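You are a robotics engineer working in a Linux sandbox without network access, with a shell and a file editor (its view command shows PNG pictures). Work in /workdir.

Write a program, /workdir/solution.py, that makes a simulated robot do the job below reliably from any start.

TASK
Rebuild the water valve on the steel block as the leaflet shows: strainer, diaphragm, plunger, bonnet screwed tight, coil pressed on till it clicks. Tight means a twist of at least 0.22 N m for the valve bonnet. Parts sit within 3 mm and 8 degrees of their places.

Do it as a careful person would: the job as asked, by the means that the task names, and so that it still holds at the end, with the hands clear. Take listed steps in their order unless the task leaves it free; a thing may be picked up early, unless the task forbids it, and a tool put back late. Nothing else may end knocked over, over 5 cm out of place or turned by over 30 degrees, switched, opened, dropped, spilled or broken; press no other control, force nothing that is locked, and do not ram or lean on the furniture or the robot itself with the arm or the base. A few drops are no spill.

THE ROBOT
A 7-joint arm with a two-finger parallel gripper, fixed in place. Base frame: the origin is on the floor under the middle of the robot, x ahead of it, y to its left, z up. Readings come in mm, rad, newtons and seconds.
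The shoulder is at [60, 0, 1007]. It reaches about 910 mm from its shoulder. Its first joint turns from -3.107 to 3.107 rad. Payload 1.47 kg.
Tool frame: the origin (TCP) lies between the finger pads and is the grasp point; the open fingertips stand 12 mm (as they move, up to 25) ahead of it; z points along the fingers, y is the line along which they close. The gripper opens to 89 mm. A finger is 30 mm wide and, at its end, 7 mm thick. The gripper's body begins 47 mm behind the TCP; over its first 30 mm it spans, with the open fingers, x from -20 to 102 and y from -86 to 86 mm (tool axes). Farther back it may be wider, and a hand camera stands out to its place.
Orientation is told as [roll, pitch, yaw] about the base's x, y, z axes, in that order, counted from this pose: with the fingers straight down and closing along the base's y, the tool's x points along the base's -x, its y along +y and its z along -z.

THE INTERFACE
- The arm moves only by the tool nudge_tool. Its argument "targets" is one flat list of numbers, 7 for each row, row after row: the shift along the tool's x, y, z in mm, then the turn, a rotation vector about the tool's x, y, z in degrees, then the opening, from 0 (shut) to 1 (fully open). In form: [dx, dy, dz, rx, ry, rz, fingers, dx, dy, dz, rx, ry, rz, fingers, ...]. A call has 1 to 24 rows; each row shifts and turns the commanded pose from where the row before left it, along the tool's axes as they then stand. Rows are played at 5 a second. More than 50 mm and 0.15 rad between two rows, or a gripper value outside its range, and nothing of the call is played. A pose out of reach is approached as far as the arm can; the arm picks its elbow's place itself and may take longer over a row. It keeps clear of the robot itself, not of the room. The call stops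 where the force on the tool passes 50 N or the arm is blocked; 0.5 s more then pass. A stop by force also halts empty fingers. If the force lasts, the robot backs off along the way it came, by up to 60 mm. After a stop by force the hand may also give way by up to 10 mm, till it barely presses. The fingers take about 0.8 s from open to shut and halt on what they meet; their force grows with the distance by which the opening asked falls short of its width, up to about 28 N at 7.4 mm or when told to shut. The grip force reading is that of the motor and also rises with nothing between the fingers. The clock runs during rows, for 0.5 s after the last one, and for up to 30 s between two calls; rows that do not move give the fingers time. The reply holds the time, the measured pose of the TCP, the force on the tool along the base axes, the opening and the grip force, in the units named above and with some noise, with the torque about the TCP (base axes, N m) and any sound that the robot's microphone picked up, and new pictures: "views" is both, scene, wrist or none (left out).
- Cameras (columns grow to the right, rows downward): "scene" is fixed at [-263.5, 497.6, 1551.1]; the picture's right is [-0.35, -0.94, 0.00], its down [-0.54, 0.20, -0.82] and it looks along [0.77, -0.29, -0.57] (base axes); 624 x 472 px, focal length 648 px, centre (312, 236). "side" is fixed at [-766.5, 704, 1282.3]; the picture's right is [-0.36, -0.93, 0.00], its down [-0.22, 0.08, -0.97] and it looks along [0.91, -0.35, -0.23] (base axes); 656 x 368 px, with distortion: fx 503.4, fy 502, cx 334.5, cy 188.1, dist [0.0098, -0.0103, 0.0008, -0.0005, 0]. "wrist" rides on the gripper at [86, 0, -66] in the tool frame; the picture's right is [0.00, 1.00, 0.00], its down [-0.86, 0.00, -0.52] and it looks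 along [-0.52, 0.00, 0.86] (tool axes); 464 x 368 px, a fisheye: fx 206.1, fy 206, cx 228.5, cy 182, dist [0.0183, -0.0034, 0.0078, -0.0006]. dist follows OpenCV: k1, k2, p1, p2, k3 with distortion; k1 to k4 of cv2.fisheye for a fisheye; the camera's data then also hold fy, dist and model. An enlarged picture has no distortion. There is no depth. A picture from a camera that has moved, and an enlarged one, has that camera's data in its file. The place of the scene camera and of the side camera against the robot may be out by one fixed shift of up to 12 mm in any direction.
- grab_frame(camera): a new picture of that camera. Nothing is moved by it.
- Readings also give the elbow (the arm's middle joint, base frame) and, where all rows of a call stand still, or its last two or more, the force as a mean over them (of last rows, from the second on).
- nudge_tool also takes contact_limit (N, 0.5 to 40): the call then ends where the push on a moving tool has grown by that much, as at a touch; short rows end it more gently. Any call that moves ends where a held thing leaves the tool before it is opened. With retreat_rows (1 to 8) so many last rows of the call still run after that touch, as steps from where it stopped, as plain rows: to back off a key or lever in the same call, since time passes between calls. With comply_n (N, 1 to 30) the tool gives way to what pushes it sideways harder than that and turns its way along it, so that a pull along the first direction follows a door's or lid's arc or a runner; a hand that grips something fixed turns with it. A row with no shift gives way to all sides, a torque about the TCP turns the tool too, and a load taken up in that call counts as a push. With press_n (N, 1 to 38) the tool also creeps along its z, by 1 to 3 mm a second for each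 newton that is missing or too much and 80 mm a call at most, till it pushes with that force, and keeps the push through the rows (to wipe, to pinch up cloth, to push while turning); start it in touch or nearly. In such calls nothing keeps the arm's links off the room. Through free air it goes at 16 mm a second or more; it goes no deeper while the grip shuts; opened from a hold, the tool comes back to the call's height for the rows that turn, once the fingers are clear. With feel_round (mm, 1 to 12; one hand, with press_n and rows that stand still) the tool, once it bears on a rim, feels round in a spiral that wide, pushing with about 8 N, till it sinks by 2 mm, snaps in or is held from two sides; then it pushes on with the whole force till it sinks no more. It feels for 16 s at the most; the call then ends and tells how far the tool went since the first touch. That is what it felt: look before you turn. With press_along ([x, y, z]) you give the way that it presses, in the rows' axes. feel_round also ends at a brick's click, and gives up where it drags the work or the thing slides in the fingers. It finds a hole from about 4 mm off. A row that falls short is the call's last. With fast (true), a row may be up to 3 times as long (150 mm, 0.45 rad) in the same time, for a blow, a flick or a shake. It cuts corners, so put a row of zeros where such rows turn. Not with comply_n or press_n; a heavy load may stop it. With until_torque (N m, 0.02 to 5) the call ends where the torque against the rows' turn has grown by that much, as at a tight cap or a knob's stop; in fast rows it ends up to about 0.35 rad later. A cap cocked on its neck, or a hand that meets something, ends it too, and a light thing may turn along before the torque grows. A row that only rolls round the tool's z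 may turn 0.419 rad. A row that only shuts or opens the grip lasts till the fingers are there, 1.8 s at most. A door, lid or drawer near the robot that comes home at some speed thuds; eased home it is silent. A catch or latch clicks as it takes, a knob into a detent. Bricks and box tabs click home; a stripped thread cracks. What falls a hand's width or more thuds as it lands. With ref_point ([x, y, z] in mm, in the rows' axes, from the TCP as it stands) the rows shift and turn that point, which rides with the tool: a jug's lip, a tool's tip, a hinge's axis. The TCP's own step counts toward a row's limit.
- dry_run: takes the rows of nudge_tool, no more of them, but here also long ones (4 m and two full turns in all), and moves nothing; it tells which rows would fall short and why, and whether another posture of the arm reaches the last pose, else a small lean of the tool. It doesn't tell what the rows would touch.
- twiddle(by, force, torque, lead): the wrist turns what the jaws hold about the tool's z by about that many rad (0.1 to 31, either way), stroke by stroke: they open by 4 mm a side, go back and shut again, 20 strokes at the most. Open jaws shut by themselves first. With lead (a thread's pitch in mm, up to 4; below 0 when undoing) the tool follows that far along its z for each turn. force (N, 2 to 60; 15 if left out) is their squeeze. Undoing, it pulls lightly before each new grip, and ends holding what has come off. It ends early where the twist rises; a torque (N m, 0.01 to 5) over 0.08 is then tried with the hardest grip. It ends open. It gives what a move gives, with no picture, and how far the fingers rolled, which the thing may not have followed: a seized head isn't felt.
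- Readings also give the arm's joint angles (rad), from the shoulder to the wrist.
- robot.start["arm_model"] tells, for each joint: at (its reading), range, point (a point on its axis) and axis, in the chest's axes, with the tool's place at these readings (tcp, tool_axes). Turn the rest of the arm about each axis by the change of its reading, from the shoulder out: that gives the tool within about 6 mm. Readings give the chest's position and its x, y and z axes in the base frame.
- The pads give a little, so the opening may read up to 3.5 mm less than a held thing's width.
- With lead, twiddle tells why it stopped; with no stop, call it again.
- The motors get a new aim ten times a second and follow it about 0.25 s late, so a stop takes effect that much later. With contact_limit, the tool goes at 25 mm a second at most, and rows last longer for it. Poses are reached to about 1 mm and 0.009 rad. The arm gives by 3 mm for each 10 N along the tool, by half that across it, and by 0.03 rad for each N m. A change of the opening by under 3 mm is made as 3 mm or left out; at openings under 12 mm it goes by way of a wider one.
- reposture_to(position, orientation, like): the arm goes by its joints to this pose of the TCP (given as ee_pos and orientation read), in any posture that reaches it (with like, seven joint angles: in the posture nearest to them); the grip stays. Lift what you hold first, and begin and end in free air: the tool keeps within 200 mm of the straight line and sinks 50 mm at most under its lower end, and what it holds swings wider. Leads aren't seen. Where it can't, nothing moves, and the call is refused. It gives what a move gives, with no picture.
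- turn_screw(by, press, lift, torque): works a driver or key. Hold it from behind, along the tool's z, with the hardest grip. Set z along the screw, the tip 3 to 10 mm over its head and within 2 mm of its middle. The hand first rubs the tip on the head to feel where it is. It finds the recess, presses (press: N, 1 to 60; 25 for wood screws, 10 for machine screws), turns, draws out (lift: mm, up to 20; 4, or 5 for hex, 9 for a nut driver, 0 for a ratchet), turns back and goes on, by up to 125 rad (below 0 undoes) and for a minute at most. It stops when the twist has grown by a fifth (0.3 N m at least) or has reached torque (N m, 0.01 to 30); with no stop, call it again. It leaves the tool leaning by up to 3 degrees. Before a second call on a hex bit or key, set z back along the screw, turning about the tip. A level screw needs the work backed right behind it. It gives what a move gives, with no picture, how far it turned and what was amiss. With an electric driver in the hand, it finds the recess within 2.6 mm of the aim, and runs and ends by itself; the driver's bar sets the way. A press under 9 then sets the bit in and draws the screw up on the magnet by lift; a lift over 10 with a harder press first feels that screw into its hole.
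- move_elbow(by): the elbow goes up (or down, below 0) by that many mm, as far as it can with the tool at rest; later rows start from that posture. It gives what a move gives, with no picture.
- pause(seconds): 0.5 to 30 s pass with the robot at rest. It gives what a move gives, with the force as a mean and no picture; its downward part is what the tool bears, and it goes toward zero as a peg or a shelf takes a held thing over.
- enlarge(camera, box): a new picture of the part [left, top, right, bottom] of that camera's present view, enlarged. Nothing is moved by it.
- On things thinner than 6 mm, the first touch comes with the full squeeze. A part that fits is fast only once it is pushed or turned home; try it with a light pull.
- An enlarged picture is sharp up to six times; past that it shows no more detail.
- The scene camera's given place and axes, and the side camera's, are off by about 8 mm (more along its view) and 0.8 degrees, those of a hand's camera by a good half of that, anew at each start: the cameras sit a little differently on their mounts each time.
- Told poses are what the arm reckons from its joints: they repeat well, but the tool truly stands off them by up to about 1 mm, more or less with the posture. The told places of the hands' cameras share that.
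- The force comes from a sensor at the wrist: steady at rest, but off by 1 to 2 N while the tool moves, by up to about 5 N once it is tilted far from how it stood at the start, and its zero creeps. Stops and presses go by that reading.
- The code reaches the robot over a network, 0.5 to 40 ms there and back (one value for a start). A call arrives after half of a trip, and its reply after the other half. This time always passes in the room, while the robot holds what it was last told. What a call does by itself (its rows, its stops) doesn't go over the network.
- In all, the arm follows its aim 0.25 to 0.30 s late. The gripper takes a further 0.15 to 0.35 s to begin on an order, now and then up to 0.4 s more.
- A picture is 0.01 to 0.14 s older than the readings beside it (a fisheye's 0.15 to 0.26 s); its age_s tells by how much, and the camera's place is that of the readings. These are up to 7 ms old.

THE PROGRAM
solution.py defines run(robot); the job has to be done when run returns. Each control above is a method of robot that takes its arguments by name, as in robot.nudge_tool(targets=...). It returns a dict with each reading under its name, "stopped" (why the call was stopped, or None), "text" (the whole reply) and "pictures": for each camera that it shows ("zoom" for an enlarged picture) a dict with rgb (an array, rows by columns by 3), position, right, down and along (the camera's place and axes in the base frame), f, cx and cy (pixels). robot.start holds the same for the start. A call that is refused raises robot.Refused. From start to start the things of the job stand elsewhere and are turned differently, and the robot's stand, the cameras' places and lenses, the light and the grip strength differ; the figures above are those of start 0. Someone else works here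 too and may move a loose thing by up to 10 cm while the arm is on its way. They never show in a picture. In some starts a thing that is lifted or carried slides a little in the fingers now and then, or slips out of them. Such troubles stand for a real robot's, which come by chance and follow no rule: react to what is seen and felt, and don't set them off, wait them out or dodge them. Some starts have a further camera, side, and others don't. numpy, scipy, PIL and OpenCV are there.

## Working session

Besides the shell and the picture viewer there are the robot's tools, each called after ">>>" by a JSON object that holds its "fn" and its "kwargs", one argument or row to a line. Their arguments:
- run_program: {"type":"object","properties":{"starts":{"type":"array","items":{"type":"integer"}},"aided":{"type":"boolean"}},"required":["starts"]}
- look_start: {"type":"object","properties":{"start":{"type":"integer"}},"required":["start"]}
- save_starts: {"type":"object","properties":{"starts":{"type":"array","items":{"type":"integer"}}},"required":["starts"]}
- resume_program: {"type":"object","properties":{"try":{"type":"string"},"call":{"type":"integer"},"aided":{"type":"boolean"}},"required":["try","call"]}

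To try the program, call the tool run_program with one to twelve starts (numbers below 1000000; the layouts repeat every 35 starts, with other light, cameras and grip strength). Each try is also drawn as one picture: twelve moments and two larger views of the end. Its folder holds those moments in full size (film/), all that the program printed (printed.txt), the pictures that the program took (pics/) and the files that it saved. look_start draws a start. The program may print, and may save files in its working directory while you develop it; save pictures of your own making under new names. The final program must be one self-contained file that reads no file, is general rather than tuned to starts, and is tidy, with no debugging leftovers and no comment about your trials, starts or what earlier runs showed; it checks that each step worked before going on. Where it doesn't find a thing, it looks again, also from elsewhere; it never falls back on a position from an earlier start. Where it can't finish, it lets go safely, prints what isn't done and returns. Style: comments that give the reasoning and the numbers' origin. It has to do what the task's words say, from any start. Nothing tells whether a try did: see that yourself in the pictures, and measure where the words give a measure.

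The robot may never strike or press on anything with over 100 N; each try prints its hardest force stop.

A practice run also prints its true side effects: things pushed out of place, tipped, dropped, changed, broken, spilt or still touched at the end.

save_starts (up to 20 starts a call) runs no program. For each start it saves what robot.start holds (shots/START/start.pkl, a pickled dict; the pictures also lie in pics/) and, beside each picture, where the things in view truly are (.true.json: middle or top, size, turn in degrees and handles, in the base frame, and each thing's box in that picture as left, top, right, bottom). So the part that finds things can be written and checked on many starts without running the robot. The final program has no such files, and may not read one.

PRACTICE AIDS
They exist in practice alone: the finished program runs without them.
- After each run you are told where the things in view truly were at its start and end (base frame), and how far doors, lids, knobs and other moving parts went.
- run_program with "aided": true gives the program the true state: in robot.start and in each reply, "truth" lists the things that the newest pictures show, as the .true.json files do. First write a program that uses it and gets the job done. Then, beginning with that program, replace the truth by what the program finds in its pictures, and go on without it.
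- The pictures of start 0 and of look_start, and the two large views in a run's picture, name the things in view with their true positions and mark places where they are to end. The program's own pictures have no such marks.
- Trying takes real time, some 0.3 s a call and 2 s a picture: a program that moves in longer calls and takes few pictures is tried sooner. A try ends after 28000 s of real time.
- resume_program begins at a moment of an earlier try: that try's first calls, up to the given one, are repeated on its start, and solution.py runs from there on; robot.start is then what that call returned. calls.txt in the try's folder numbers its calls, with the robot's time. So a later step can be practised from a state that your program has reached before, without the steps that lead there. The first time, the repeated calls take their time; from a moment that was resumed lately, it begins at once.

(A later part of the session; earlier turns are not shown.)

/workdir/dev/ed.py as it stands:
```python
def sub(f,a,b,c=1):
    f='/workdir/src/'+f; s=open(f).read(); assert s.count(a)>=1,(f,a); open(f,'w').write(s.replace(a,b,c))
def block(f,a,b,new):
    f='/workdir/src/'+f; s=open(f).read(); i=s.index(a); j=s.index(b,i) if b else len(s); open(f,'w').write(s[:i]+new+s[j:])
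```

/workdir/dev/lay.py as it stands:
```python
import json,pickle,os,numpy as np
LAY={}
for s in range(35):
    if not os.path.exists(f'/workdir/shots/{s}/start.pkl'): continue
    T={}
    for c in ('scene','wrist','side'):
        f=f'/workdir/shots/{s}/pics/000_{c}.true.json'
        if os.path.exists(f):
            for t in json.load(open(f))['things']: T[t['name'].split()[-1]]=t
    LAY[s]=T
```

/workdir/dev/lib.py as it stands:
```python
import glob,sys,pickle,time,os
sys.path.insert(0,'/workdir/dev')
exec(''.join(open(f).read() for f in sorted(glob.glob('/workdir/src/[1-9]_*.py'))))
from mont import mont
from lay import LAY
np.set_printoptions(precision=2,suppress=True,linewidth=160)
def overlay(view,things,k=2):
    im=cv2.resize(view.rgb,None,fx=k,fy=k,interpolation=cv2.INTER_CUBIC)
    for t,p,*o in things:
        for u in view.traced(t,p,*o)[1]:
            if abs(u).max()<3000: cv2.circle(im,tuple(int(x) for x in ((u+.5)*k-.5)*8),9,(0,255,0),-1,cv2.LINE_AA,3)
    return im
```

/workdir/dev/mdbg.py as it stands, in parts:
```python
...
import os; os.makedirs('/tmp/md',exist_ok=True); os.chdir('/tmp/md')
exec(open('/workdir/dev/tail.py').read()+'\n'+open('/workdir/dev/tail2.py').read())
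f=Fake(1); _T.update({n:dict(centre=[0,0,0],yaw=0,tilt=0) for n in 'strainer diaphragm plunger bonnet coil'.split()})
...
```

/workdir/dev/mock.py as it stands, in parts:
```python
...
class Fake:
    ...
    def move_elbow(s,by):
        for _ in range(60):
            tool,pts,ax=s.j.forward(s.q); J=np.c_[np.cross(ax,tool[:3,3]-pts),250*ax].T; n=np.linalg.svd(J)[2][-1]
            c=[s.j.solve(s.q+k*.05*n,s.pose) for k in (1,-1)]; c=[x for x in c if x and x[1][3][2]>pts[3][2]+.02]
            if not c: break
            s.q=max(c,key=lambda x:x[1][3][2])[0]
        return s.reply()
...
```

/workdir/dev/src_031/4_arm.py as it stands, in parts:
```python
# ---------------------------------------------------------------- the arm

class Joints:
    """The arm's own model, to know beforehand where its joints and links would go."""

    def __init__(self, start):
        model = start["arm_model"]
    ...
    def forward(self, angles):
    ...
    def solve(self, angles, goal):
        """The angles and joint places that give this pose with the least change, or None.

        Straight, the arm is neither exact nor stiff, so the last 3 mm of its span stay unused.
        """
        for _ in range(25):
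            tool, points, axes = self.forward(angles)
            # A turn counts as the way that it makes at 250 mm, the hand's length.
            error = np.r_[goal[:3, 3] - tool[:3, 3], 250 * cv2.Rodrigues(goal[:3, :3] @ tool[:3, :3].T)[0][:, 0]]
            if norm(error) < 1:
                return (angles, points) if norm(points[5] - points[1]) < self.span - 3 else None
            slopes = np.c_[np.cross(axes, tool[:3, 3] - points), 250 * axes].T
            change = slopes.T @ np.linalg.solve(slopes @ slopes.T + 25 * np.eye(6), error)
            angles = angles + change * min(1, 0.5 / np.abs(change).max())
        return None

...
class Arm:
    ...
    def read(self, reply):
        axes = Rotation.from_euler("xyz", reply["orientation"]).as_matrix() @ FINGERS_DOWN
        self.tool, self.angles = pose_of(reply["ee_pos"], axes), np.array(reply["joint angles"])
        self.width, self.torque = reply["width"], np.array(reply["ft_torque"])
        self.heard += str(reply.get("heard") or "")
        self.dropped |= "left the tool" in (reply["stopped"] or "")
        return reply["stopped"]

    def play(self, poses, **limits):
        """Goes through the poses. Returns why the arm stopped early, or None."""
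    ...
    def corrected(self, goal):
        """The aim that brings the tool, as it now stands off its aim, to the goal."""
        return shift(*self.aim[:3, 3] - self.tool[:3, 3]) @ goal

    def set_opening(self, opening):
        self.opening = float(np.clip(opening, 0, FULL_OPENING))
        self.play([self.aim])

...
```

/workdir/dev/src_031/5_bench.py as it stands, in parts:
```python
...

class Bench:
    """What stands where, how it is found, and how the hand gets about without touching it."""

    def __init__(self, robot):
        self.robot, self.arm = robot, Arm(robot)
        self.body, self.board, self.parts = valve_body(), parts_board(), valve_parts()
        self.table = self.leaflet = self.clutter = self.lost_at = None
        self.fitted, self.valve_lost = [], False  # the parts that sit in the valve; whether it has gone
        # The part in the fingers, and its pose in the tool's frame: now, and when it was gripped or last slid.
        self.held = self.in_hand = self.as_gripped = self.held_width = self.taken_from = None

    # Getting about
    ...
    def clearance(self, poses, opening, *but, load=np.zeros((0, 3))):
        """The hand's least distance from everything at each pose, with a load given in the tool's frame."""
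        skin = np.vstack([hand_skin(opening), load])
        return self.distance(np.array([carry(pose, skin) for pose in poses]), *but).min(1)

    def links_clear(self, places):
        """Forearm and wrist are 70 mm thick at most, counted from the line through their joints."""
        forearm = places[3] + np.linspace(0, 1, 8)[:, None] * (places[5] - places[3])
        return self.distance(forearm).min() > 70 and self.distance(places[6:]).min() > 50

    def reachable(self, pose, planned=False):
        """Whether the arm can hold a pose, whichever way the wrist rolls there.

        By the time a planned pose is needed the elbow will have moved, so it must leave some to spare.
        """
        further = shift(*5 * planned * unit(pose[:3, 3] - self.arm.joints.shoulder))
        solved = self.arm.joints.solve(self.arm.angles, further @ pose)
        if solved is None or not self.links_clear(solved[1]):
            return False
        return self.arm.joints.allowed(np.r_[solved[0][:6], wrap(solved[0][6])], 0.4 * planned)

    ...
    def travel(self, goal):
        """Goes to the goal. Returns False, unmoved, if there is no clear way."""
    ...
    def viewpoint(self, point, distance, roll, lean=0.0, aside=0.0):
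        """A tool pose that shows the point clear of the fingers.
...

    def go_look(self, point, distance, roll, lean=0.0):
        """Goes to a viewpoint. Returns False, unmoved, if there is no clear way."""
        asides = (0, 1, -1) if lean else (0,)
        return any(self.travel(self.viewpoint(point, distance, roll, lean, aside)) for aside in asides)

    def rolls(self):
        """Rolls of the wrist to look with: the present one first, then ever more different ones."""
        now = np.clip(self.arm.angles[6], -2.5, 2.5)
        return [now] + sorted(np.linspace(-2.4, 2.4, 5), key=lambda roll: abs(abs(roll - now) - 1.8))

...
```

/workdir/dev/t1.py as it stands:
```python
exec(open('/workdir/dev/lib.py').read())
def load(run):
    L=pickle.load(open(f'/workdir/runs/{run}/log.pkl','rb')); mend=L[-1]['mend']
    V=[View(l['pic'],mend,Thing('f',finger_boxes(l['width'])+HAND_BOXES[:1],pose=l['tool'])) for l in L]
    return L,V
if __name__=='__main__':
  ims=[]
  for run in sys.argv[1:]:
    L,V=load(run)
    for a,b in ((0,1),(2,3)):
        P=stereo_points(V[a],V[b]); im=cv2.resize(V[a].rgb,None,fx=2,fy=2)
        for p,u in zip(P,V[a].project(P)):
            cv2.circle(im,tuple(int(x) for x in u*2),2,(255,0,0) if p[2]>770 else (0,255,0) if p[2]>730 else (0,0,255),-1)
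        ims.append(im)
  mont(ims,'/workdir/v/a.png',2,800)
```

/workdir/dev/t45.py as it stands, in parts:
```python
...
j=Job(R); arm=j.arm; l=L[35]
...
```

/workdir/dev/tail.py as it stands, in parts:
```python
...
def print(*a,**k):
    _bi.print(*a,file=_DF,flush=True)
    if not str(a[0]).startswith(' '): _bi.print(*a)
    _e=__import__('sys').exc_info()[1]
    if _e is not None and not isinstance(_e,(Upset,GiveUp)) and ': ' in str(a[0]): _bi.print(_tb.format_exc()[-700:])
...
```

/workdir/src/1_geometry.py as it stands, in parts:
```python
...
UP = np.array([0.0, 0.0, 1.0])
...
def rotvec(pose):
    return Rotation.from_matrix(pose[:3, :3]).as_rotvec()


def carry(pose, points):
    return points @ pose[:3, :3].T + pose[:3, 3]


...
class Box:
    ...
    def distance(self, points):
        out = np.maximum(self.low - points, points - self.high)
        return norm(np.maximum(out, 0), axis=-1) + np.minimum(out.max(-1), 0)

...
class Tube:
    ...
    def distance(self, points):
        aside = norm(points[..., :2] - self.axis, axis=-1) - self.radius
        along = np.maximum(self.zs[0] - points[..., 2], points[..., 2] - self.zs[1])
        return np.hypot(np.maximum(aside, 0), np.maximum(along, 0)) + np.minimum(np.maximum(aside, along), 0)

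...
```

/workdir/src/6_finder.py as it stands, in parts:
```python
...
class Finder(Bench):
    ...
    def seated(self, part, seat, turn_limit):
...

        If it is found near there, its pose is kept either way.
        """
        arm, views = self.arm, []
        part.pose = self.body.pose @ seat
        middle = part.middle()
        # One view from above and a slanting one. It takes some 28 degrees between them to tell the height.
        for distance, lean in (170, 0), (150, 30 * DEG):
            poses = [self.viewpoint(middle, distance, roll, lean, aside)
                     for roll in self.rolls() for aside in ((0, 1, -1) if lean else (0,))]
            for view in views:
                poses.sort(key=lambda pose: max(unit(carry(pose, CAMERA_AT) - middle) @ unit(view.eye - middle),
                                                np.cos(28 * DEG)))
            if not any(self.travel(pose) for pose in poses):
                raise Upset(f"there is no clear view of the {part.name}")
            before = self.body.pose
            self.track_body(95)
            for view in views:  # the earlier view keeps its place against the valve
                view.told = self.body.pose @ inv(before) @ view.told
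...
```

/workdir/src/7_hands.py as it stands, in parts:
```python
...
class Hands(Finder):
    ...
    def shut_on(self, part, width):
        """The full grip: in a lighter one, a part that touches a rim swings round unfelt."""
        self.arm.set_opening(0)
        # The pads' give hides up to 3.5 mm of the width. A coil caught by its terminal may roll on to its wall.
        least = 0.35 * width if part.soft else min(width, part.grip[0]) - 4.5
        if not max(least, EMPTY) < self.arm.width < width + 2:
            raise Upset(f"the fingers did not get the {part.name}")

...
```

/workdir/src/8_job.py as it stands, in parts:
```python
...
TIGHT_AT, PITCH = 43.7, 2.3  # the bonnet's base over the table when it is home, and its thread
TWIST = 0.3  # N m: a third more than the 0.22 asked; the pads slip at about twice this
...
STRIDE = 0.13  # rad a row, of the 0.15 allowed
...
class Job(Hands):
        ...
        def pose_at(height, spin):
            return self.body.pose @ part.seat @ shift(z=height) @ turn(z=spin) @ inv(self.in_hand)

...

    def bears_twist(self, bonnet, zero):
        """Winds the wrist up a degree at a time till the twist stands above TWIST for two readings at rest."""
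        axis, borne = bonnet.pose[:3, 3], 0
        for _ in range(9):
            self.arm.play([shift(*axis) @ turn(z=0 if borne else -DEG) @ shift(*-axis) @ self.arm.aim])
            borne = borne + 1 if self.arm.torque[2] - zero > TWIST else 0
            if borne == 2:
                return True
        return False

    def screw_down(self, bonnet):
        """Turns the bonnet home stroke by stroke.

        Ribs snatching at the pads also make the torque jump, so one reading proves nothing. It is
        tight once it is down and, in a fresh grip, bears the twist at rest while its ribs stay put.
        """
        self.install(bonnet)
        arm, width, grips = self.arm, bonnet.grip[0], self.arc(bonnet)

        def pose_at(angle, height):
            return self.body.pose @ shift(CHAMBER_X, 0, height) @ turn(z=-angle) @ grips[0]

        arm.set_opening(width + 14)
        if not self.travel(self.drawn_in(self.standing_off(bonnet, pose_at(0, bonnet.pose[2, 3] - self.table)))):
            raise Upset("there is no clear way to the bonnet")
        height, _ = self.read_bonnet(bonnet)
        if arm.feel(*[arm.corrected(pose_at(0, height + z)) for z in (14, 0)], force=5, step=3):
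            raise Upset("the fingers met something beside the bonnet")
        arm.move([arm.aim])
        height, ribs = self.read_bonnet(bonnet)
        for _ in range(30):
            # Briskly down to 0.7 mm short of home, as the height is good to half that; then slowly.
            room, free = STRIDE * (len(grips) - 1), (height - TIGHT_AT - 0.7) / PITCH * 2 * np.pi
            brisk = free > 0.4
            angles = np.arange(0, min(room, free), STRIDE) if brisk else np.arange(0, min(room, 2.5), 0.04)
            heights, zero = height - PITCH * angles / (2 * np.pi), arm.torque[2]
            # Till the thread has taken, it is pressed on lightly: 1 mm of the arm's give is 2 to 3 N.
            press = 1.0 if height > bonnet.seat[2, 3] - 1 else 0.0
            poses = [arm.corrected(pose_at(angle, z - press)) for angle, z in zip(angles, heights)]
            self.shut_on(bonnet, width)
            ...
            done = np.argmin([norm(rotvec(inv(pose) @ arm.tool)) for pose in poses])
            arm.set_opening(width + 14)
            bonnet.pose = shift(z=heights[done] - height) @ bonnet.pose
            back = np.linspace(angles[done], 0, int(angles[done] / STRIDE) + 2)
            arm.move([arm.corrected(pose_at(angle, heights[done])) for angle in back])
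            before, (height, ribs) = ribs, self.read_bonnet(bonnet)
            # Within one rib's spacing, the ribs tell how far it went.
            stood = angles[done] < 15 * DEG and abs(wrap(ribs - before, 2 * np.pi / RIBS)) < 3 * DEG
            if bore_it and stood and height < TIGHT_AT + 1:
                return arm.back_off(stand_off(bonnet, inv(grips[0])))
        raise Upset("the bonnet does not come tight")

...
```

View /workdir/v/a.png

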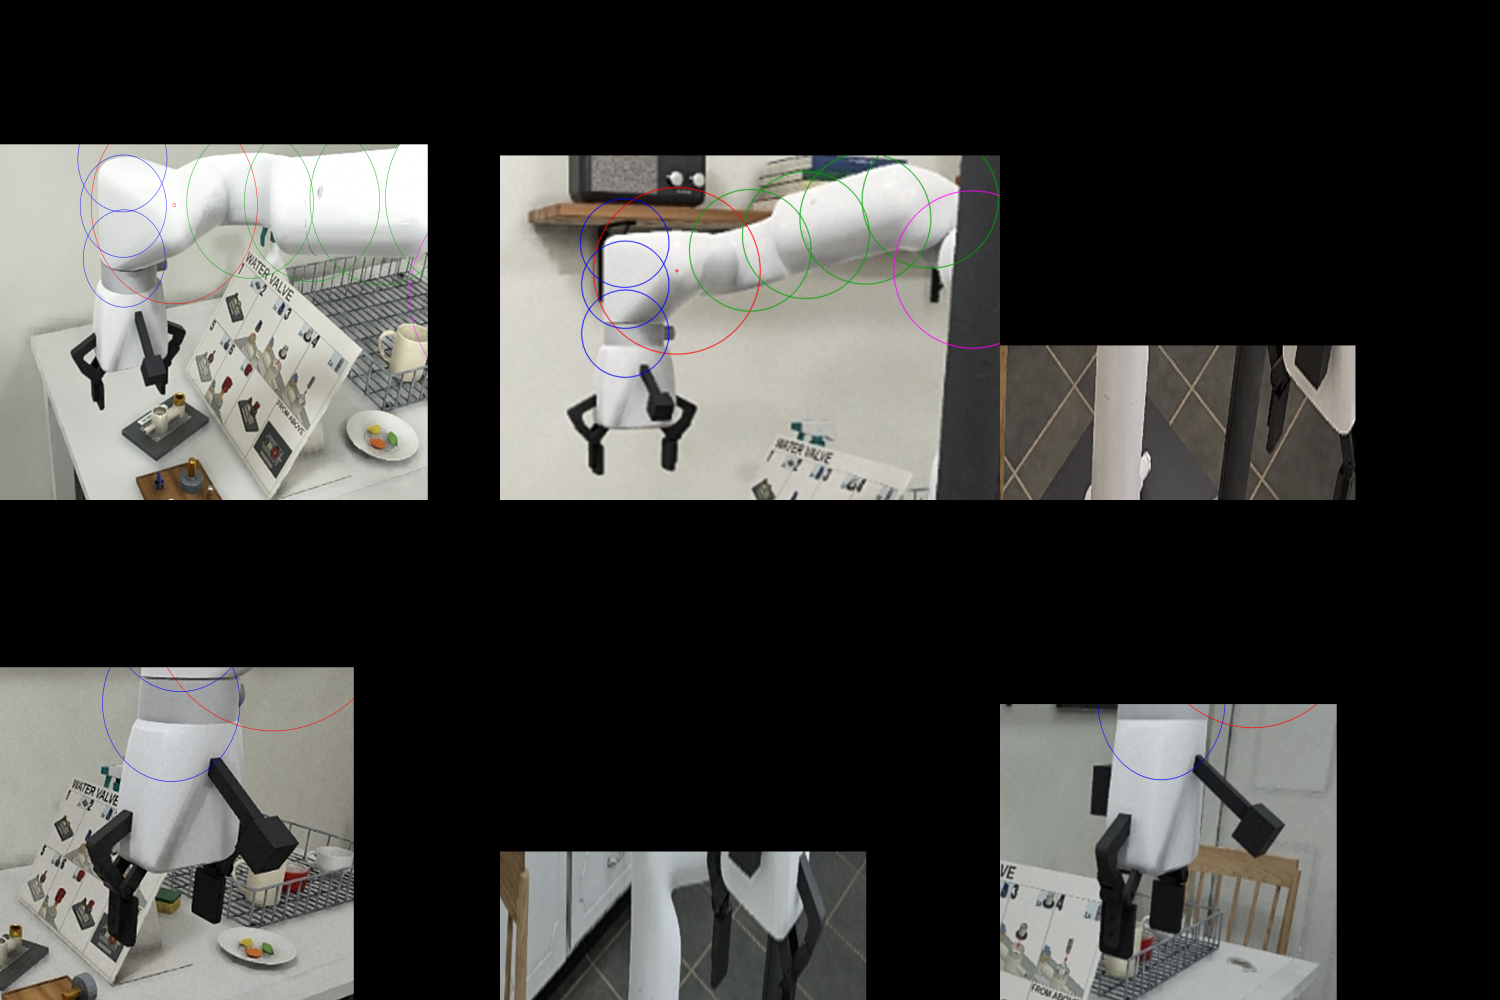

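```bash
cd /workdir/dev && cat >> t45.py <<'E'
tool,pts,ax=arm.joints.forward(q)
for back in (0,40,80,120,160):
    print(back,[round(float(j.leaflet.distance(pts[5]-back*ax[4]+s*ax[5]))) for s in (-90,-60,-30,0,30,60,90)])
print(ax[4],ax[5])
E
python3 t45.py 2>&1 | tail -6; ls ../runs/032_start5 ../runs/032_start5/film; cat ../runs/032_start5/calls.txt | sed -n 60,100p | cut -c1-150
```

```text
0 [8, 15, 44, 73, 103, 133, 163]
40 [30, 32, 51, 78, 106, 135, 165]
80 [52, 53, 66, 88, 113, 141, 169]
120 [74, 74, 84, 102, 124, 149, 176]
160 [98, 98, 105, 120, 139, 162, 187]
[ 0.84  0.28 -0.47] [-0.01  0.87  0.49]
../runs/032_start5:
calls.txt
dbg.txt
film
film.png
log.pkl
pics
printed.txt
solution.py

../runs/032_start5/film:
00_0s.png
01_31s.png
02_100s.png
03_131s.png
04_166s.png
05_206s.png
06_288s.png
07_360s.png
08_453s.png
09_562s.png
10_776s.png
11_864s.png
60 133.9 s nudge_tool
61 133.9 s enlarge
62 135.6 s nudge_tool
63 138.6 s nudge_tool
64 139.5 s nudge_tool
65 140.7 s nudge_tool
66 140.7 s enlarge
67 141.0 s enlarge
68 144.6 s nudge_tool
69 145.9 s nudge_tool
70 147.9 s nudge_tool
71 149.5 s nudge_tool
72 149.5 s enlarge
73 149.6 s enlarge
74 151.2 s nudge_tool
75 152.6 s nudge_tool
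76 155.5 s nudge_tool
77 157.8 s nudge_tool
78 157.8 s enlarge
79 157.8 s enlarge
80 162.7 s nudge_tool
81 162.7 s enlarge
82 162.8 s enlarge
83 166.1 s nudge_tool
84 166.2 s enlarge
85 166.3 s enlarge
86 166.5 s enlarge
87 168.7 s nudge_tool
88 170.5 s nudge_tool
89 170.5 s enlarge
90 170.6 s enlarge
91 170.7 s enlarge
92 170.9 s enlarge
93 174.1 s nudge_tool
94 175.2 s nudge_tool
95 177.3 s nudge_tool
96 178.5 s nudge_tool
97 178.5 s enlarge
98 180.6 s nudge_tool
99 181.9 s nudge_tool
100 183.5 s nudge_tool
```

```bash
cd /workdir && grep -n -E "read_bonnet|bears|stopped|track_body|arc" runs/032_start2/dbg.txt | sed -n '/arc/,$p' | cut -c1-200 | head -130
```

```text
125:  [448s pic 98 cpu 0.3] arc bonnet 41
126:  [452s pic 99 cpu 0.0] track_body 0.87 [613.79 325.39 750.33] y102.8 t0.0
127:  [452s pic 100 cpu 0.1] read_bonnet bonnet z 51.43 ribs -4.5 sh 0.85 TRUE [609.0, 345.0, 829.0] y-81.0 t0 body y103.0
128:  [458s pic 101 cpu 0.0] track_body 0.85 [613.73 325.77 750.33] y102.8 t0.0
129:  [458s pic 102 cpu 0.1] read_bonnet bonnet z 51.46 ribs -5.5 sh 0.76 TRUE [609.0, 345.0, 829.0] y-81.0 t0 body y103.0
130:  [480s pic 103 cpu 0.0] track_body 0.73 [613.39 325.72 750.33] y102.8 t0.0
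131:  [480s pic 104 cpu 0.1] read_bonnet bonnet z 49.41 ribs 5.1 sh 0.78 TRUE [609.0, 345.0, 827.0] y-12.0 t0 body y103.0
132:  [502s pic 105 cpu 0.0] track_body 0.81 [613.41 325.56 750.33] y102.8 t0.0
133:  [502s pic 106 cpu 0.1] read_bonnet bonnet z 47.53 ribs 5.0 sh 0.74 TRUE [609.0, 345.0, 825.0] y58.0 t0 body y103.0
134:  [525s pic 107 cpu 0.0] track_body 0.73 [613.49 325.62 750.33] y102.8 t0.0
135:  [525s pic 108 cpu 0.1] read_bonnet bonnet z 45.35 ribs 2.6 sh 0.75 TRUE [609.0, 345.0, 823.0] y127.0 t0 body y103.0
136:  [538s pic 109 cpu 0.0] track_body 0.80 [613.74 325.48 750.33] y102.8 t0.0
137:  [538s pic 110 cpu 0.1] read_bonnet bonnet z 44.70 ribs 4.4 sh 0.75 TRUE [609.0, 345.0, 822.0] y-15.0 t0 body y103.0
138:  [545s pic 111 cpu 0.0] track_body 0.77 [613.52 325.43 750.33] y102.8 t0.0
139:  [545s pic 112 cpu 0.1] read_bonnet bonnet z 44.20 ribs -2.7 sh 0.78 TRUE [609.0, 345.0, 822.0] y-59.0 t0 body y103.0
140:      [562] nudge_tool stopped: stopped in row 14: the torque grew by the amount asked; the commanded  F=[1.2, -0.5, 1.5] T=[-0.12, -0.1, -0.3]
141:      bears False [-0.09 -0.08  0.07] 0.01
143:  [575s pic 113 cpu 0.0] track_body 0.74 [613.28 325.57 750.33] y102.9 t0.0
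144:  [575s pic 114 cpu 0.1] read_bonnet bonnet z 43.65 ribs -2.6 sh 0.78 TRUE [609.0, 345.0, 822.0] y156.0 t0 body y103.0
145:      [578] nudge_tool stopped: stopped in row 3: the torque grew by the amount asked; the commanded p F=[-1.1, -1.0, 2.5] T=[0.14, 0.0, -0.26]
146:      bears False [ 0.19 -0.03  0.21] 0.02
147:  [588s pic 115 cpu 0.0] track_body 0.72 [612.98 325.51 750.33] y103.1 t0.0
148:  [588s pic 116 cpu 0.1] read_bonnet bonnet z 43.96 ribs 6.4 sh 0.75 TRUE [609.0, 345.0, 822.0] y149.0 t0 body y103.0
149:      [591] nudge_tool stopped: stopped in row 3: the torque grew by the amount asked; the commanded p F=[-0.5, -0.4, 0.3] T=[-0.12, 0.02, -0.17]
150:      bears False [ 0.23 -0.01  0.26] 0.02
151:  [600s pic 117 cpu 0.0] track_body 0.74 [612.9  325.6  750.33] y103.1 t0.0
152:  [600s pic 118 cpu 0.1] read_bonnet bonnet z 43.95 ribs -2.0 sh 0.79 TRUE [609.0, 345.0, 822.0] y143.0 t0 body y103.0
153:      [604] nudge_tool stopped: stopped in row 3: the torque grew by the amount asked; the commanded p F=[-0.8, -1.0, 4.5] T=[0.0, 0.0, -0.1]
154:      bears False [-0.21  0.09  0.08] 0.02
155:  [614s pic 119 cpu 0.0] track_body 0.75 [612.78 325.78 750.33] y103.1 t0.0
156:  [614s pic 120 cpu 0.1] read_bonnet bonnet z 44.07 ribs 5.7 sh 0.76 TRUE [609.0, 345.0, 822.0] y131.0 t0 body y103.0
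157:      [617] nudge_tool stopped: stopped in row 4: the torque grew by the amount asked; the commanded p F=[-0.3, 1.5, -0.2] T=[-0.15, -0.22, -0.37]
158:      bears False [ 0.42 -0.11  0.22] 0.01
160:  [627s pic 121 cpu 0.0] track_body 0.71 [612.27 325.56 750.33] y103.4 t0.0
161:  [627s pic 122 cpu 0.1] read_bonnet bonnet z 43.97 ribs -0.7 sh 0.77 TRUE [608.0, 345.0, 822.0] y125.0 t0 body y103.0
162:      [631] nudge_tool stopped: stopped in row 3: the torque grew by the amount asked; the commanded p F=[-0.6, 0.4, 0.4] T=[-0.12, -0.04, -0.3]
163:      bears False [-0.15 -0.13  0.16] 0.02
164:  [642s pic 123 cpu 0.0] track_body 0.57 [611.88 325.78 750.33] y103.5 t0.0
165:  [642s pic 124 cpu 0.1] read_bonnet bonnet z 43.69 ribs -3.1 sh 0.76 TRUE [607.0, 345.0, 822.0] y122.0 t0 body y104.0
166:      [645] nudge_tool stopped: stopped in row 2: the torque grew by the amount asked; the commanded p F=[1.1, 1.7, -0.1] T=[-0.28, 0.0, -0.07]
167:      bears False [-0.13 -0.03  0.25] 0.02
168:  [654s pic 125 cpu 0.0] track_body 0.67 [611.93 326.03 750.33] y104.0 t0.0
169:  [654s pic 126 cpu 0.1] read_bonnet bonnet z 43.69 ribs -4.7 sh 0.74 TRUE [607.0, 345.0, 822.0] y118.0 t0 body y104.0
170:      [657] nudge_tool stopped: stopped in row 3: the torque grew by the amount asked; the commanded p F=[0.5, 0.9, -0.2] T=[-0.1, -0.1, -0.21]
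171:      bears False [-0.12 -0.09  0.1 ] 0.01
172:  [667s pic 127 cpu 0.0] track_body 0.63 [611.49 325.9  750.33] y104.3 t0.0
173:  [667s pic 128 cpu 0.1] read_bonnet bonnet z 43.41 ribs 2.8 sh 0.67 TRUE [606.0, 345.0, 822.0] y111.0 t0 body y104.0
174:      [670] nudge_tool stopped: stopped in row 3: the torque grew by the amount asked; the commanded p F=[-1.4, -2.1, 2.3] T=[0.05, -0.13, 0.06]
175:      bears False [-0.07 -0.01  0.24] 0.02
176:  [681s pic 129 cpu 0.0] track_body 0.79 [610.49 325.67 750.33] y104.1 t0.0
177:  [681s pic 130 cpu 0.1] read_bonnet bonnet z 43.80 ribs -6.2 sh 0.78 TRUE [606.0, 345.0, 822.0] y102.0 t0 body y104.0
178:      [684] nudge_tool stopped: stopped in row 3: the torque grew by the amount asked; the commanded p F=[1.9, 1.5, -0.3] T=[0.0, 0.06, 0.08]
179:      bears False [ 0.31 -0.27  0.32] 0.01
180:  [694s pic 131 cpu 0.0] track_body 0.86 [610.01 325.85 750.33] y104.1 t0.0
181:  [694s pic 132 cpu 0.1] read_bonnet bonnet z 43.85 ribs 4.0 sh 0.74 TRUE [605.0, 345.0, 822.0] y96.0 t0 body y104.0
182:      [698] nudge_tool stopped: stopped in row 7: the torque grew by the amount asked; the commanded p F=[-0.8, -2.6, 0.5] T=[0.02, -0.17, -0.32]
183:      bears False [-0.11 -0.06  0.24] 0.02
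184:  [708s pic 133 cpu 0.0] track_body 0.74 [608.99 325.61 750.33] y103.6 t0.0
185:  [708s pic 134 cpu 0.1] read_bonnet bonnet z 43.52 ribs 2.2 sh 0.75 TRUE [604.0, 345.0, 822.0] y92.0 t1 body y103.0
186:      [711] nudge_tool stopped: stopped in row 2: the torque grew by the amount asked; the commanded p F=[0.1, -0.8, -0.3] T=[0.21, -0.09, -0.1]
187:      bears False [-0.03 -0.04  0.15] 0.02
188:  [721s pic 135 cpu 0.0] track_body 0.83 [608.35 325.89 750.33] y103.8 t0.0
189:  [721s pic 136 cpu 0.1] read_bonnet bonnet z 43.93 ribs -1.8 sh 0.74 TRUE [604.0, 345.0, 822.0] y89.0 t0 body y104.0
190:      [724] nudge_tool stopped: stopped in row 2: the torque grew by the amount asked; the commanded p F=[-0.3, 0.9, -0.6] T=[-0.11, -0.09, -0.27]
191:      bears False [-0.08 -0.08  0.2 ] 0.02
192:  [733s pic 137 cpu 0.0] track_body 0.80 [607.73 325.68 750.33] y104.0 t0.0
193:  [733s pic 138 cpu 0.1] read_bonnet bonnet z 43.58 ribs -3.6 sh 0.78 TRUE [603.0, 345.0, 822.0] y87.0 t1 body y104.0
194:      [739] nudge_tool stopped: stopped in row 13: the torque grew by the amount asked; the commanded  F=[0.1, -0.5, -0.5] T=[0.11, -0.2, -0.07]
195:      bears True [-0.22  0.12  0.43] 0.02
196:  [745s pic 139 cpu 0.0] track_body 0.80 [607.38 325.85 750.33] y103.8 t0.0
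197:  [745s pic 140 cpu 0.1] read_bonnet bonnet z 43.92 ribs -6.4 sh 0.76 TRUE [603.0, 345.0, 822.0] y84.0 t0 body y104.0
198:      [748] nudge_tool stopped: stopped in row 3: the torque grew by the amount asked; the commanded p F=[-1.5, -1.6, 0.0] T=[0.09, 0.02, -0.2]
199:      bears True [ 0.01 -0.13  0.39] 0.01
200:  [755s pic 141 cpu 0.0] track_body 0.75 [607.27 325.75 750.33] y103.7 t0.0
201:  [755s pic 142 cpu 0.1] read_bonnet bonnet z 43.80 ribs -5.5 sh 0.79 TRUE [602.0, 345.0, 822.0] y84.0 t1 body y103.0
208:      [797] nudge_tool stopped: stopped in row 17: the force on the tool changed by as much as was ask F=[-0.6, 1.7, 1.8] T=[-0.29, -0.09, -0.07]
221:      [856] nudge_tool stopped: stopped in row 17: the force on the tool changed by as much as was ask F=[-0.2, -0.3, -0.3] T=[-0.04, -0.07, 0.04]
231:  [897s pic 162 cpu 0.0] track_body 0.85 [607.3  325.6  750.33] y103.7 t0.0
233:  [909s pic 163 cpu 0.0] track_body 0.73 [607.11 325.72 750.33] y103.7 t0.0
234:  [911s pic 165 cpu 0.1] track_body 0.85 [607.14 325.36 750.33] y103.6 t0.0
236:  [915s pic 167 cpu 0.0] track_body 0.85 [606.99 325.27 750.33] y103.7 t0.0
237:      [918] nudge_tool stopped: stopped in row 11: the force on the tool changed by as much as was ask F=[0.2, 0.6, 0.8] T=[-0.08, 0.0, 0.02]
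238:      [922] nudge_tool stopped: stopped in row 20: the force on the tool changed by as much as was ask F=[-1.5, -0.6, 3.5] T=[-0.02, 0.07, 0.04]
241:  [927s pic 168 cpu 0.0] track_body 0.90 [606.75 325.84 750.33] y103.7 t0.0
242:  [931s pic 170 cpu 0.1] track_body 0.79 [606.85 325.3  750.33] y103.6 t0.0
244:  [936s pic 172 cpu 0.0] track_body 0.72 [607.08 325.9  750.33] y103.7 t0.0
245:  [940s pic 174 cpu 0.0] track_body 0.79 [607.16 325.31 750.33] y103.7 t0.0
```

```bash
cd /workdir && for d in runs/02[4-9]_* runs/03*; do [ -f $d/dbg.txt ] && echo "$d strokes $(grep -c read_bonnet $d/dbg.txt) bearsT $(grep -c 'bears True' $d/dbg.txt) bearsF $(grep -c 'bears False' $d/dbg.txt)"; done
```

```text
runs/024_start1 strokes 18 bearsT 1 bearsF 10
runs/024_start10 strokes 20 bearsT 4 bearsF 9
runs/024_start11 strokes 11 bearsT 2 bearsF 2
runs/024_start12 strokes 14 bearsT 2 bearsF 5
runs/024_start13 strokes 9 bearsT 3 bearsF 0
runs/024_start3 strokes 11 bearsT 2 bearsF 2
runs/024_start4 strokes 0 bearsT 0 bearsF 0
runs/024_start9 strokes 14 bearsT 1 bearsF 7
runs/026_start11 strokes 13 bearsT 2 bearsF 4
runs/026_start12 strokes 10 bearsT 2 bearsF 2
runs/026_start13 strokes 9 bearsT 2 bearsF 0
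runs/026_start14 strokes 12 bearsT 2 bearsF 3
runs/026_start15 strokes 8 bearsT 2 bearsF 0
runs/026_start16 strokes 9 bearsT 1 bearsF 1
runs/026_start17 strokes 9 bearsT 2 bearsF 1
runs/026_start4 strokes 10 bearsT 2 bearsF 2
runs/027_start18 strokes 11 bearsT 2 bearsF 3
runs/027_start21 strokes 10 bearsT 2 bearsF 2
runs/027_start22 strokes 11 bearsT 2 bearsF 2
runs/027_start23 strokes 9 bearsT 2 bearsF 1
runs/027_start24 strokes 8 bearsT 2 bearsF 0
runs/027_start25 strokes 10 bearsT 3 bearsF 1
runs/027_start26 strokes 11 bearsT 1 bearsF 2
runs/027_start27 strokes 15 bearsT 2 bearsF 6
runs/027_start28 strokes 9 bearsT 2 bearsF 0
runs/027_start29 strokes 18 bearsT 2 bearsF 9
runs/027_start30 strokes 11 bearsT 2 bearsF 2
runs/027_start31 strokes 11 bearsT 2 bearsF 3
runs/029_start38 strokes 0 bearsT 0 bearsF 0
runs/029_start40 strokes 0 bearsT 0 bearsF 0
runs/029_start41 strokes 0 bearsT 0 bearsF 0
runs/029_start69 strokes 0 bearsT 0 bearsF 0
runs/030_start103 strokes 10 bearsT 2 bearsF 2
runs/030_start30 strokes 9 bearsT 2 bearsF 1
runs/030_start38 strokes 10 bearsT 1 bearsF 2
runs/030_start41 strokes 10 bearsT 1 bearsF 2
runs/030_start44 strokes 11 bearsT 2 bearsF 3
runs/030_start69 strokes 17 bearsT 1 bearsF 7
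runs/031_start7 strokes 0 bearsT 0 bearsF 0
runs/031_start9 strokes 0 bearsT 0 bearsF 0
runs/032_start10 strokes 10 bearsT 2 bearsF 1
runs/032_start13 strokes 10 bearsT 2 bearsF 1
runs/032_start2 strokes 22 bearsT 2 bearsF 13
runs/032_start3 strokes 12 bearsT 2 bearsF 3
runs/032_start4 strokes 12 bearsT 3 bearsF 2
runs/032_start5 strokes 10 bearsT 2 bearsF 1
```

```bash
cd /workdir && for d in runs/02[4-9]_* runs/03*; do [ -f $d/dbg.txt ] && grep read_bonnet $d/dbg.txt | tail -1 | sed -E 's/.* z ([0-9.]+) .*/\1/'; done | sort | tr '\n' ' '; echo; cp -r src dev/src_032; cat dev/ed.py; grep -n "solve(\|links_clear\|\.travel(\|\.route(" src/*.py
```

```text
42.52 42.93 43.32 43.36 43.39 43.41 43.42 43.42 43.42 43.42 43.44 43.46 43.47 43.48 43.50 43.53 43.53 43.53 43.54 43.55 43.58 43.64 43.64 43.64 43.64 43.67 43.70 43.72 43.76 43.79 43.80 43.82 43.84 43.84 43.88 43.90 43.93 44.11 44.23 
def sub(f,a,b,c=1):
    f='/workdir/src/'+f; s=open(f).read(); assert s.count(a)>=1,(f,a); open(f,'w').write(s.replace(a,b,c))
def block(f,a,b,new):
    f='/workdir/src/'+f; s=open(f).read(); i=s.index(a); j=s.index(b,i) if b else len(s); open(f,'w').write(s[:i]+new+s[j:])
src/3_vision.py:179:        values -= doubt * np.linalg.solve(normal, slopes.T @ (weights * now) + values / doubt)
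src/3_vision.py:208:    shares = np.linalg.eigvals(np.linalg.solve(sought.T @ sought + 2 * np.eye(2), found.T @ found))
src/3_vision.py:215:    return np.linalg.solve(sum(across), sum(a @ eye for a, eye in zip(across, eyes)))
src/4_arm.py:25:    def solve(self, angles, goal):
src/4_arm.py:37:            change = slopes.T @ np.linalg.solve(slopes @ slopes.T + 25 * np.eye(6), error)
src/4_arm.py:131:        self.move([self.aim] + [pose for pose in poses if self.joints.solve(self.angles, pose)])
src/5_bench.py:41:    def links_clear(self, places):
src/5_bench.py:52:        solved = self.arm.joints.solve(self.arm.angles, further @ pose)
src/5_bench.py:53:        if solved is None or not self.links_clear(solved[1]):
src/5_bench.py:61:            if self.arm.joints.solve(self.arm.angles, shift(*inward * mm) @ pose):
src/5_bench.py:69:            solved = joints.solve(angles, pose)
src/5_bench.py:70:            if solved is None or not self.links_clear(solved[1]) or free and not joints.allowed(solved[0]):
src/5_bench.py:109:        arm, legs = self.arm, self.route(goal, self.arm.width)
src/5_bench.py:141:        return any(self.travel(self.viewpoint(point, distance, roll, lean, aside)) for aside in asides)
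src/5_bench.py:179:            if self.travel(self.drawn_in(shift(z=self.table + OVERVIEW - pose[2, 3]) @ pose)):
src/6_finder.py:254:            if not any(self.travel(pose) for pose in poses):
src/7_hands.py:47:            if not self.travel(stop):
src/7_hands.py:160:            if self.route(self.standing_off(part, pose), opening):
src/7_hands.py:307:                if self.travel(shift(z=20) @ pose):
src/8_job.py:27:                if self.travel(pose_at(rise, spin)):
src/8_job.py:132:        if not self.travel(self.drawn_in(self.standing_off(bonnet, pose_at(0, bonnet.pose[2, 3] - self.table)))):
src/8_job.py:182:        pose = next((p for p in poses if self.reachable(p) and self.travel(shift(z=14) @ p)), None)
```

```bash
cd /workdir/dev && python3 - <<'E'
from ed import *
sub('4_arm.py','''    def solve(self, angles, goal):
        """The angles and joint places that give this pose with the least change, or None.
''','''    @staticmethod
    def skeleton(tool, points, axes):
        """Points of the elbow, forearm and wrist such that every link stays within LINK_RADIUS of one.

        The forearm runs along joint 5's axis, and at its end bends aside to reach round joint 6.
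        """
        forearm = points[5] - np.outer(np.arange(0, 340, 55), axes[4])
        wrist = carry(tool, np.outer([-170, -225, -280], UP))
        return np.vstack([points[3], forearm, wrist, forearm[:2] + 45 * axes[5], forearm[:2] - 45 * axes[5]])

    def solve(self, angles, goal):
        """The angles and the skeleton that give this pose with the least change, or None.
''')
sub('4_arm.py','''                return (angles, points) if norm(points[5] - points[1]) < self.span - 3 else None
''','''                bent = norm(points[5] - points[1]) < self.span - 3
                return (angles, self.skeleton(tool, points, axes)) if bent else None
''')
sub('4_arm.py','''# ---------------------------------------------------------------- the arm

''','''# ---------------------------------------------------------------- the arm

LINK_RADIUS = 65.0  # the links show up to 50 mm in the fixed cameras' pictures; the rest is margin


''')
block('5_bench.py','    def links_clear','    def reachable','''    def links_clear(self, skeleton):
        return self.distance(skeleton).min() > LINK_RADIUS

''')
sub('5_bench.py','''    def go_look(self, point, distance, roll, lean=0.0):
        """Goes to a viewpoint. Returns False, unmoved, if there is no clear way."""
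        asides = (0, 1, -1) if lean else (0,)
        return any(self.travel(self.viewpoint(point, distance, roll, lean, aside)) for aside in asides)
''','''    def visit(self, viewpoints):
        """Goes to the first of the poses that has a clear way to it and, being only for a look, room to spare."""
        return any(self.clearance([pose], self.arm.width)[0] > 15 and self.travel(pose) for pose in viewpoints)

    def go_look(self, point, distance, roll, lean=0.0):
        """Returns False, unmoved, if there is no clear way to such a viewpoint."""
        return self.visit(self.viewpoint(point, distance, roll, lean, aside) for aside in asides(lean))
''')
sub('5_bench.py','''

class Bench:
''','''

def asides(lean):
    """The ways in which a hand may lean: away from the robot, or 1 rad to either side of that."""
    return (0, 1, -1) if lean else (0,)


class Bench:
''')
sub('6_finder.py','''            poses = [self.viewpoint(middle, distance, roll, lean, aside)
                     for roll in self.rolls() for aside in ((0, 1, -1) if lean else (0,))]
''','''            poses = [self.viewpoint(middle, distance, roll, lean, aside)
                     for roll, aside in product(self.rolls(), asides(lean))]
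''')
sub('6_finder.py','if not any(self.travel(pose) for pose in poses):','if not self.visit(poses):')
block('8_job.py','    def bears_twist','    def screw_down','''    def bears_twist(self, poses, zero):
        """Winds the wrist on pose by pose till the twist stands above TWIST, and still does after a rest."""
        arm = self.arm
        for pose in poses:
            arm.play([pose])
            if arm.torque[2] - zero > TWIST:
                arm.play([pose] * 2)
                if arm.torque[2] - zero > TWIST:
                    return True
        return False

''')
block('8_job.py','''        for _ in range(30):
            # Briskly''','''            arm.set_opening(width + 14)
            bonnet.pose =''','''        stopped = None
        for _ in range(30):
            # Briskly down to 0.7 mm short of home, as the height is good to half that; then slowly.
            room, free = STRIDE * (len(grips) - 1), (height - TIGHT_AT - 0.7) / PITCH * 2 * np.pi
            brisk = free > 0.4 and not (stopped and height < TIGHT_AT + 1.5)
            angles = np.arange(0, min(room, free), STRIDE) if brisk else np.arange(0, min(room, 2.5), 0.03)
            heights, zero = height - PITCH * angles / (2 * np.pi), arm.torque[2]
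            # Till the thread has taken, it is pressed on lightly: 1 mm of the arm's give is 2 to 3 N.
            press = 1.0 if height > bonnet.seat[2, 3] - 1 else 0.0
            poses = [arm.corrected(pose_at(angle, z - press)) for angle, z in zip(angles, heights)]
            self.shut_on(bonnet, width)
            stopped = arm.play(poses[1:], until_torque=2 * TWIST if brisk else TWIST)
            # From the first resistance to tight it takes up to 70 degrees; half of that is tried in one grip.
            bore_it = stopped and not brisk and self.bears_twist(poses[arm.got_to(poses) + 1:][:20], zero)
            done = arm.got_to(poses)
''')
sub('8_job.py','if bore_it and stood and height < TIGHT_AT + 1:','if bore_it and stood and height < TIGHT_AT + 1.5:')
sub('4_arm.py','''    def set_opening(self, opening):''','''    def got_to(self, poses):
        """Which pose of a turn the tool has come to."""
        return np.argmin([norm(rotvec(inv(pose) @ self.tool)) for pose in poses])

    def set_opening(self, opening):''')
s=open('mock.py').read()
s=s.replace("x[1][3][2]>pts[3][2]","x[1][0][2]>pts[3][2]").replace("key=lambda x:x[1][3][2]","key=lambda x:x[1][0][2]"); open('mock.py','w').write(s)
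s=open('tail2.py').read(); print(s)
E
sed -n '/def screw_down/,/def clicked/p' ../src/8_job.py
```

```text
def _tp(part,pose):
    t=_T.get(part.name)
    if pose is None: return 'None '+_tr(part.name)
    if not t: return _ps(pose)
    c=carry(pose,np.array([0,3. if part.name=='coil' else 0,dict(strainer=13.3,diaphragm=10,plunger=14,bonnet=28,coil=14)[part.name]]))
    return f'err {c-t["centre"]} y{heading(pose[:3,0])/DEG:.1f}/{t["yaw"]} t{tilt_of(pose)/DEG:.1f}/{t["tilt"]}'
_wrapm(Finder,'measure',lambda s,r,p,*a:f'{r[1]:.2f} '+_tp(p,r[0]))
_wrapm(Finder,'hunt',lambda s,r,p,*a:_tp(p,r))
_wrapm(Finder,'survey')
_cs=Finder.check_stance
def _c(self,part,views,poses):
    try: _cs(self,part,views,poses)
    finally:
        f=_LOG[views[-1].idx]['fits'][-1]; print(f'    stance {part.name} {f["share"]:.2f} rise {part.middle(f["pose"])[2]-part.middle(poses[-1])[2]:.1f} lean {norm(f["pose"][:3,2]-poses[-1][:3,2])/DEG:.1f}',_tp(part,f['pose']))
Finder.check_stance=_c
_wrapm(Finder,'track_body',lambda s,r,*a:f'{_LOG[-1]["fits"][-1]["share"]:.2f} '+_ps(s.body.pose))
_wrapm(Finder,'see_in_hand',lambda s,r:f'{[round(float(f["share"]),2) for f in _LOG[-1]["fits"]]} w{s.arm.width} in_hand {s.in_hand[:3,3]} sl{np.arctan2(s.in_hand[0,2],-s.in_hand[2,2])/DEG:.1f} seat {(inv(s.body.pose@s.held.seat)@s.held.pose)[:3,3]} '+_tp(s.held,s.held.pose)+f' TH{carry(inv(s.arm.tool),np.array(_T[s.held.name]["centre"]))}')
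_wrapm(Finder,'seated',lambda s,r,p,seat,*a:f'{r} {[round(float(f["share"]),2) for f in _LOG[-1]["fits"]]} '+('' if p.pose is None else _ps(inv(s.body.pose@seat)@p.pose))+' '+_tp(p,p.pose))
_wrapm(Hands,'take',lambda s,r,*a:f'w{s.arm.width} tilt {norm(split(s.arm.tool)[1])/DEG:.0f} q7 {s.arm.angles[6]:.2f}')
_wrapm(Hands,'fetch'); _wrapm(Hands,'make_room'); _wrapm(Hands,'put_down',lambda s,r,*a:f'tilt {norm(split(s.arm.tool)[1])/DEG:.0f}')
_wrapm(Job,'insert',lambda s,r,*a:f'tilt {norm(split(s.arm.tool)[1])/DEG:.0f} q7 {s.arm.angles[6]:.2f}')
_wrapm(Job,'arc',lambda s,r,*a:len(r)); _wrapm(Job,'read_bonnet',lambda s,r,b:f'z {r[0]:.2f} ribs {r[1]/DEG:.1f} sh {max(f["share"] for f in _LOG[-1]["fits"]):.2f} '+_tr('bonnet')+f' body y{_T.get("body",{}).get("yaw")}')
_wrapm(Job,'press_home'); _wrapm(Job,'recover')
_init=Job.__init__
def _i(self,robot):
    global _J
    _J=self; _init(self,robot)
Job.__init__=_i
_run=run
def run(robot):
    robot=_Spy(robot)
    try: _run(robot)
    except Exception: _tb.print_exc(file=__import__('sys').stdout)
    finally:
        for l in _LOG: l['table']=_J.table; l['board']=_J.board.pose; l['body']=_J.body.pose; l['leaflet']=_J.leaflet and (_J.leaflet.pose,_J.leaflet.solids[0].low,_J.leaflet.solids[0].high)
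        _pk.dump(_LOG,open('log.pkl','wb')); print('real',_tm.time()-_t0,'robot',robot.t)
_bt=Job.bears_twist
def _b(self,b,z):
    r=_bt(self,b,z); print('      bears',r,self.arm.torque,z); return r
Job.bears_twist=_b

    def screw_down(self, bonnet):
        """Turns the bonnet home stroke by stroke.

        Ribs snatching at the pads also make the torque jump, so one reading proves nothing. It is
        tight once it is down and, in a fresh grip, bears the twist at rest while its ribs stay put.
        """
        self.install(bonnet)
        arm, width, grips = self.arm, bonnet.grip[0], self.arc(bonnet)

        def pose_at(angle, height):
            return self.body.pose @ shift(CHAMBER_X, 0, height) @ turn(z=-angle) @ grips[0]

        arm.set_opening(width + 14)
        if not self.travel(self.drawn_in(self.standing_off(bonnet, pose_at(0, bonnet.pose[2, 3] - self.table)))):
            raise Upset("there is no clear way to the bonnet")
        height, _ = self.read_bonnet(bonnet)
        if arm.feel(*[arm.corrected(pose_at(0, height + z)) for z in (14, 0)], force=5, step=3):
            raise Upset("the fingers met something beside the bonnet")
        arm.move([arm.aim])
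        height, ribs = self.read_bonnet(bonnet)
        stopped = None
        for _ in range(30):
            # Briskly down to 0.7 mm short of home, as the height is good to half that; then slowly.
            room, free = STRIDE * (len(grips) - 1), (height - TIGHT_AT - 0.7) / PITCH * 2 * np.pi
            brisk = free > 0.4 and not (stopped and height < TIGHT_AT + 1.5)
            angles = np.arange(0, min(room, free), STRIDE) if brisk else np.arange(0, min(room, 2.5), 0.03)
            heights, zero = height - PITCH * angles / (2 * np.pi), arm.torque[2]
            # Till the thread has taken, it is pressed on lightly: 1 mm of the arm's give is 2 to 3 N.
            press = 1.0 if height > bonnet.seat[2, 3] - 1 else 0.0
            poses = [arm.corrected(pose_at(angle, z - press)) for angle, z in zip(angles, heights)]
            self.shut_on(bonnet, width)
            stopped = arm.play(poses[1:], until_torque=2 * TWIST if brisk else TWIST)
            # From the first resistance to tight it takes up to 70 degrees; half of that is tried in one grip.
            bore_it = stopped and not brisk and self.bears_twist(poses[arm.got_to(poses) + 1:][:20], zero)
            done = arm.got_to(poses)
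            arm.set_opening(width + 14)
            bonnet.pose = shift(z=heights[done] - height) @ bonnet.pose
            back = np.linspace(angles[done], 0, int(angles[done] / STRIDE) + 2)
            arm.move([arm.corrected(pose_at(angle, heights[done])) for angle in back])
            before, (height, ribs) = ribs, self.read_bonnet(bonnet)
            # Within one rib's spacing, the ribs tell how far it went.
            stood = angles[done] < 15 * DEG and abs(wrap(ribs - before, 2 * np.pi / RIBS)) < 3 * DEG
            if bore_it and stood and height < TIGHT_AT + 1.5:
                return arm.back_off(stand_off(bonnet, inv(grips[0])))
        raise Upset("the bonnet does not come tight")

    def clicked(self):
```

```bash
cd /workdir/dev && (time python3 -u mock.py 1 5) 2>&1 | tail -20; python3 -c "
from lay import LAY; print(sorted(LAY))"; ls ../shots | tr '\n' ' '
```

```text
1 done 361.29999999999063 180 41.04333281517029 ['strainer', 'diaphragm', 'plunger', 'bonnet', 'coil']
5 done 400.899999999989 201 52.72949743270874 ['strainer', 'diaphragm', 'plunger', 'bonnet', 'coil']

real	1m34.308s
user	1m32.727s
sys	0m0.618s
[0, 1, 2, 3, 4, 5, 6, 7, 8, 9, 10, 11, 12, 13, 14, 15, 16, 17, 18, 19, 21, 22, 23, 24, 25, 26, 27, 28, 29, 30, 31, 32, 33, 34]
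0 1 10 11 12 13 14 15 16 17 18 19 2 21 22 23 24 25 26 27 28 29 3 30 31 32 33 34 4 5 6 7 8 9 
```

```bash
cd /workdir/dev && export OMP_NUM_THREADS=1 && (python3 -u mock.py 0 2 3 4 6 7 8 9 10 11 12 13 14 15 16 17 > /tmp/mA.txt 2>&1 & python3 -u mock.py 18 19 21 22 23 24 25 26 27 28 29 30 31 32 33 34 > /tmp/mB.txt 2>&1; wait); cut -c1-110 /tmp/mA.txt /tmp/mB.txt
```

```text
Still running in the background as job /tmp/bash_jobs.1000/47c65bdfaeef (pid 9536).
```

```bash
cut -c1-110 /tmp/mA.txt /tmp/mB.txt | sed "s/\['strainer.*//"
```

```text
0 done 356.7999999999907 177 39.66300415992737 
2 done 341.2999999999914 170 37.345725774765015 
3 done 443.1999999999872 219 58.15003442764282 
4 done 353.799999999991 171 40.288861989974976 
6 done 383.4999999999896 193 51.528794050216675 
7 done 349.89999999999105 176 37.803377866744995 
8 done 363.89999999999054 180 39.16097974777222 
9 done 347.6999999999912 174 40.526100873947144 
FAKE: joint limit [-0.13 -0.26 -0.04  2.06 -0.01  1.35 -3.3 ]
FAKE: joint limit [-0.13 -0.26 -0.04  2.06 -0.01  1.35 -3.3 ]
FAKE: joint limit [-0.13 -0.26 -0.04  2.06 -0.01  1.35 -3.3 ]
FAKE: joint limit [-0.11 -0.26  0.02  2.04  0.    1.35 -3.11]
10 done 359.9999999999908 179 39.769837617874146 
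fit the coil: the coil does not rest as it seemed to
fit the coil: the coil or its neighbour has moved
11 done 399.49999999998903 200 44.55809926986694 
12 done 355.7999999999909 177 37.532695055007935 
FAKE: hand in board 67 -2.0
FAKE: hand in board 67 -2.9
13 done 386.6999999999897 195 42.76314115524292 
14 done 367.39999999999026 181 38.423341274261475 
15 done 394.09999999998905 195 49.76644206047058 
16 done 356.7999999999908 175 37.75918245315552 
17 done 359.39999999999065 175 37.545183181762695 
18 done 358.9999999999907 175 40.31977295875549 
19 done 351.899999999991 176 39.917864084243774 
FAKE: joint limit [ 0.   -0.29 -0.03  2.12 -0.01  1.3  -3.17]
FAKE: joint limit [ 0.   -0.29 -0.03  2.12 -0.01  1.3  -3.17]
FAKE: joint limit [ 0.   -0.29 -0.03  2.12 -0.01  1.3  -3.17]
21 done 367.0999999999903 184 40.45635771751404 
22 done 344.0999999999913 174 39.94938278198242 
23 done 370.2999999999902 182 40.708858251571655 
24 done 339.29999999999154 172 38.97364854812622 
25 done 432.1999999999875 213 59.15791296958923 
26 done 449.39999999998685 219 55.70263934135437 
27 done 343.49999999999125 170 38.93085765838623 
28 done 417.5999999999883 211 41.6270477771759 
29 done 347.4999999999913 176 38.182897329330444 
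30 done 356.89999999999065 176 37.794896364212036 
31 done 347.59999999999116 173 39.19292235374451 
32 done 378.99999999999 192 42.766669034957886 
33 done 383.19999999998976 194 51.2981858253479 
34 done 437.39999999998753 218 51.31182861328125 
```

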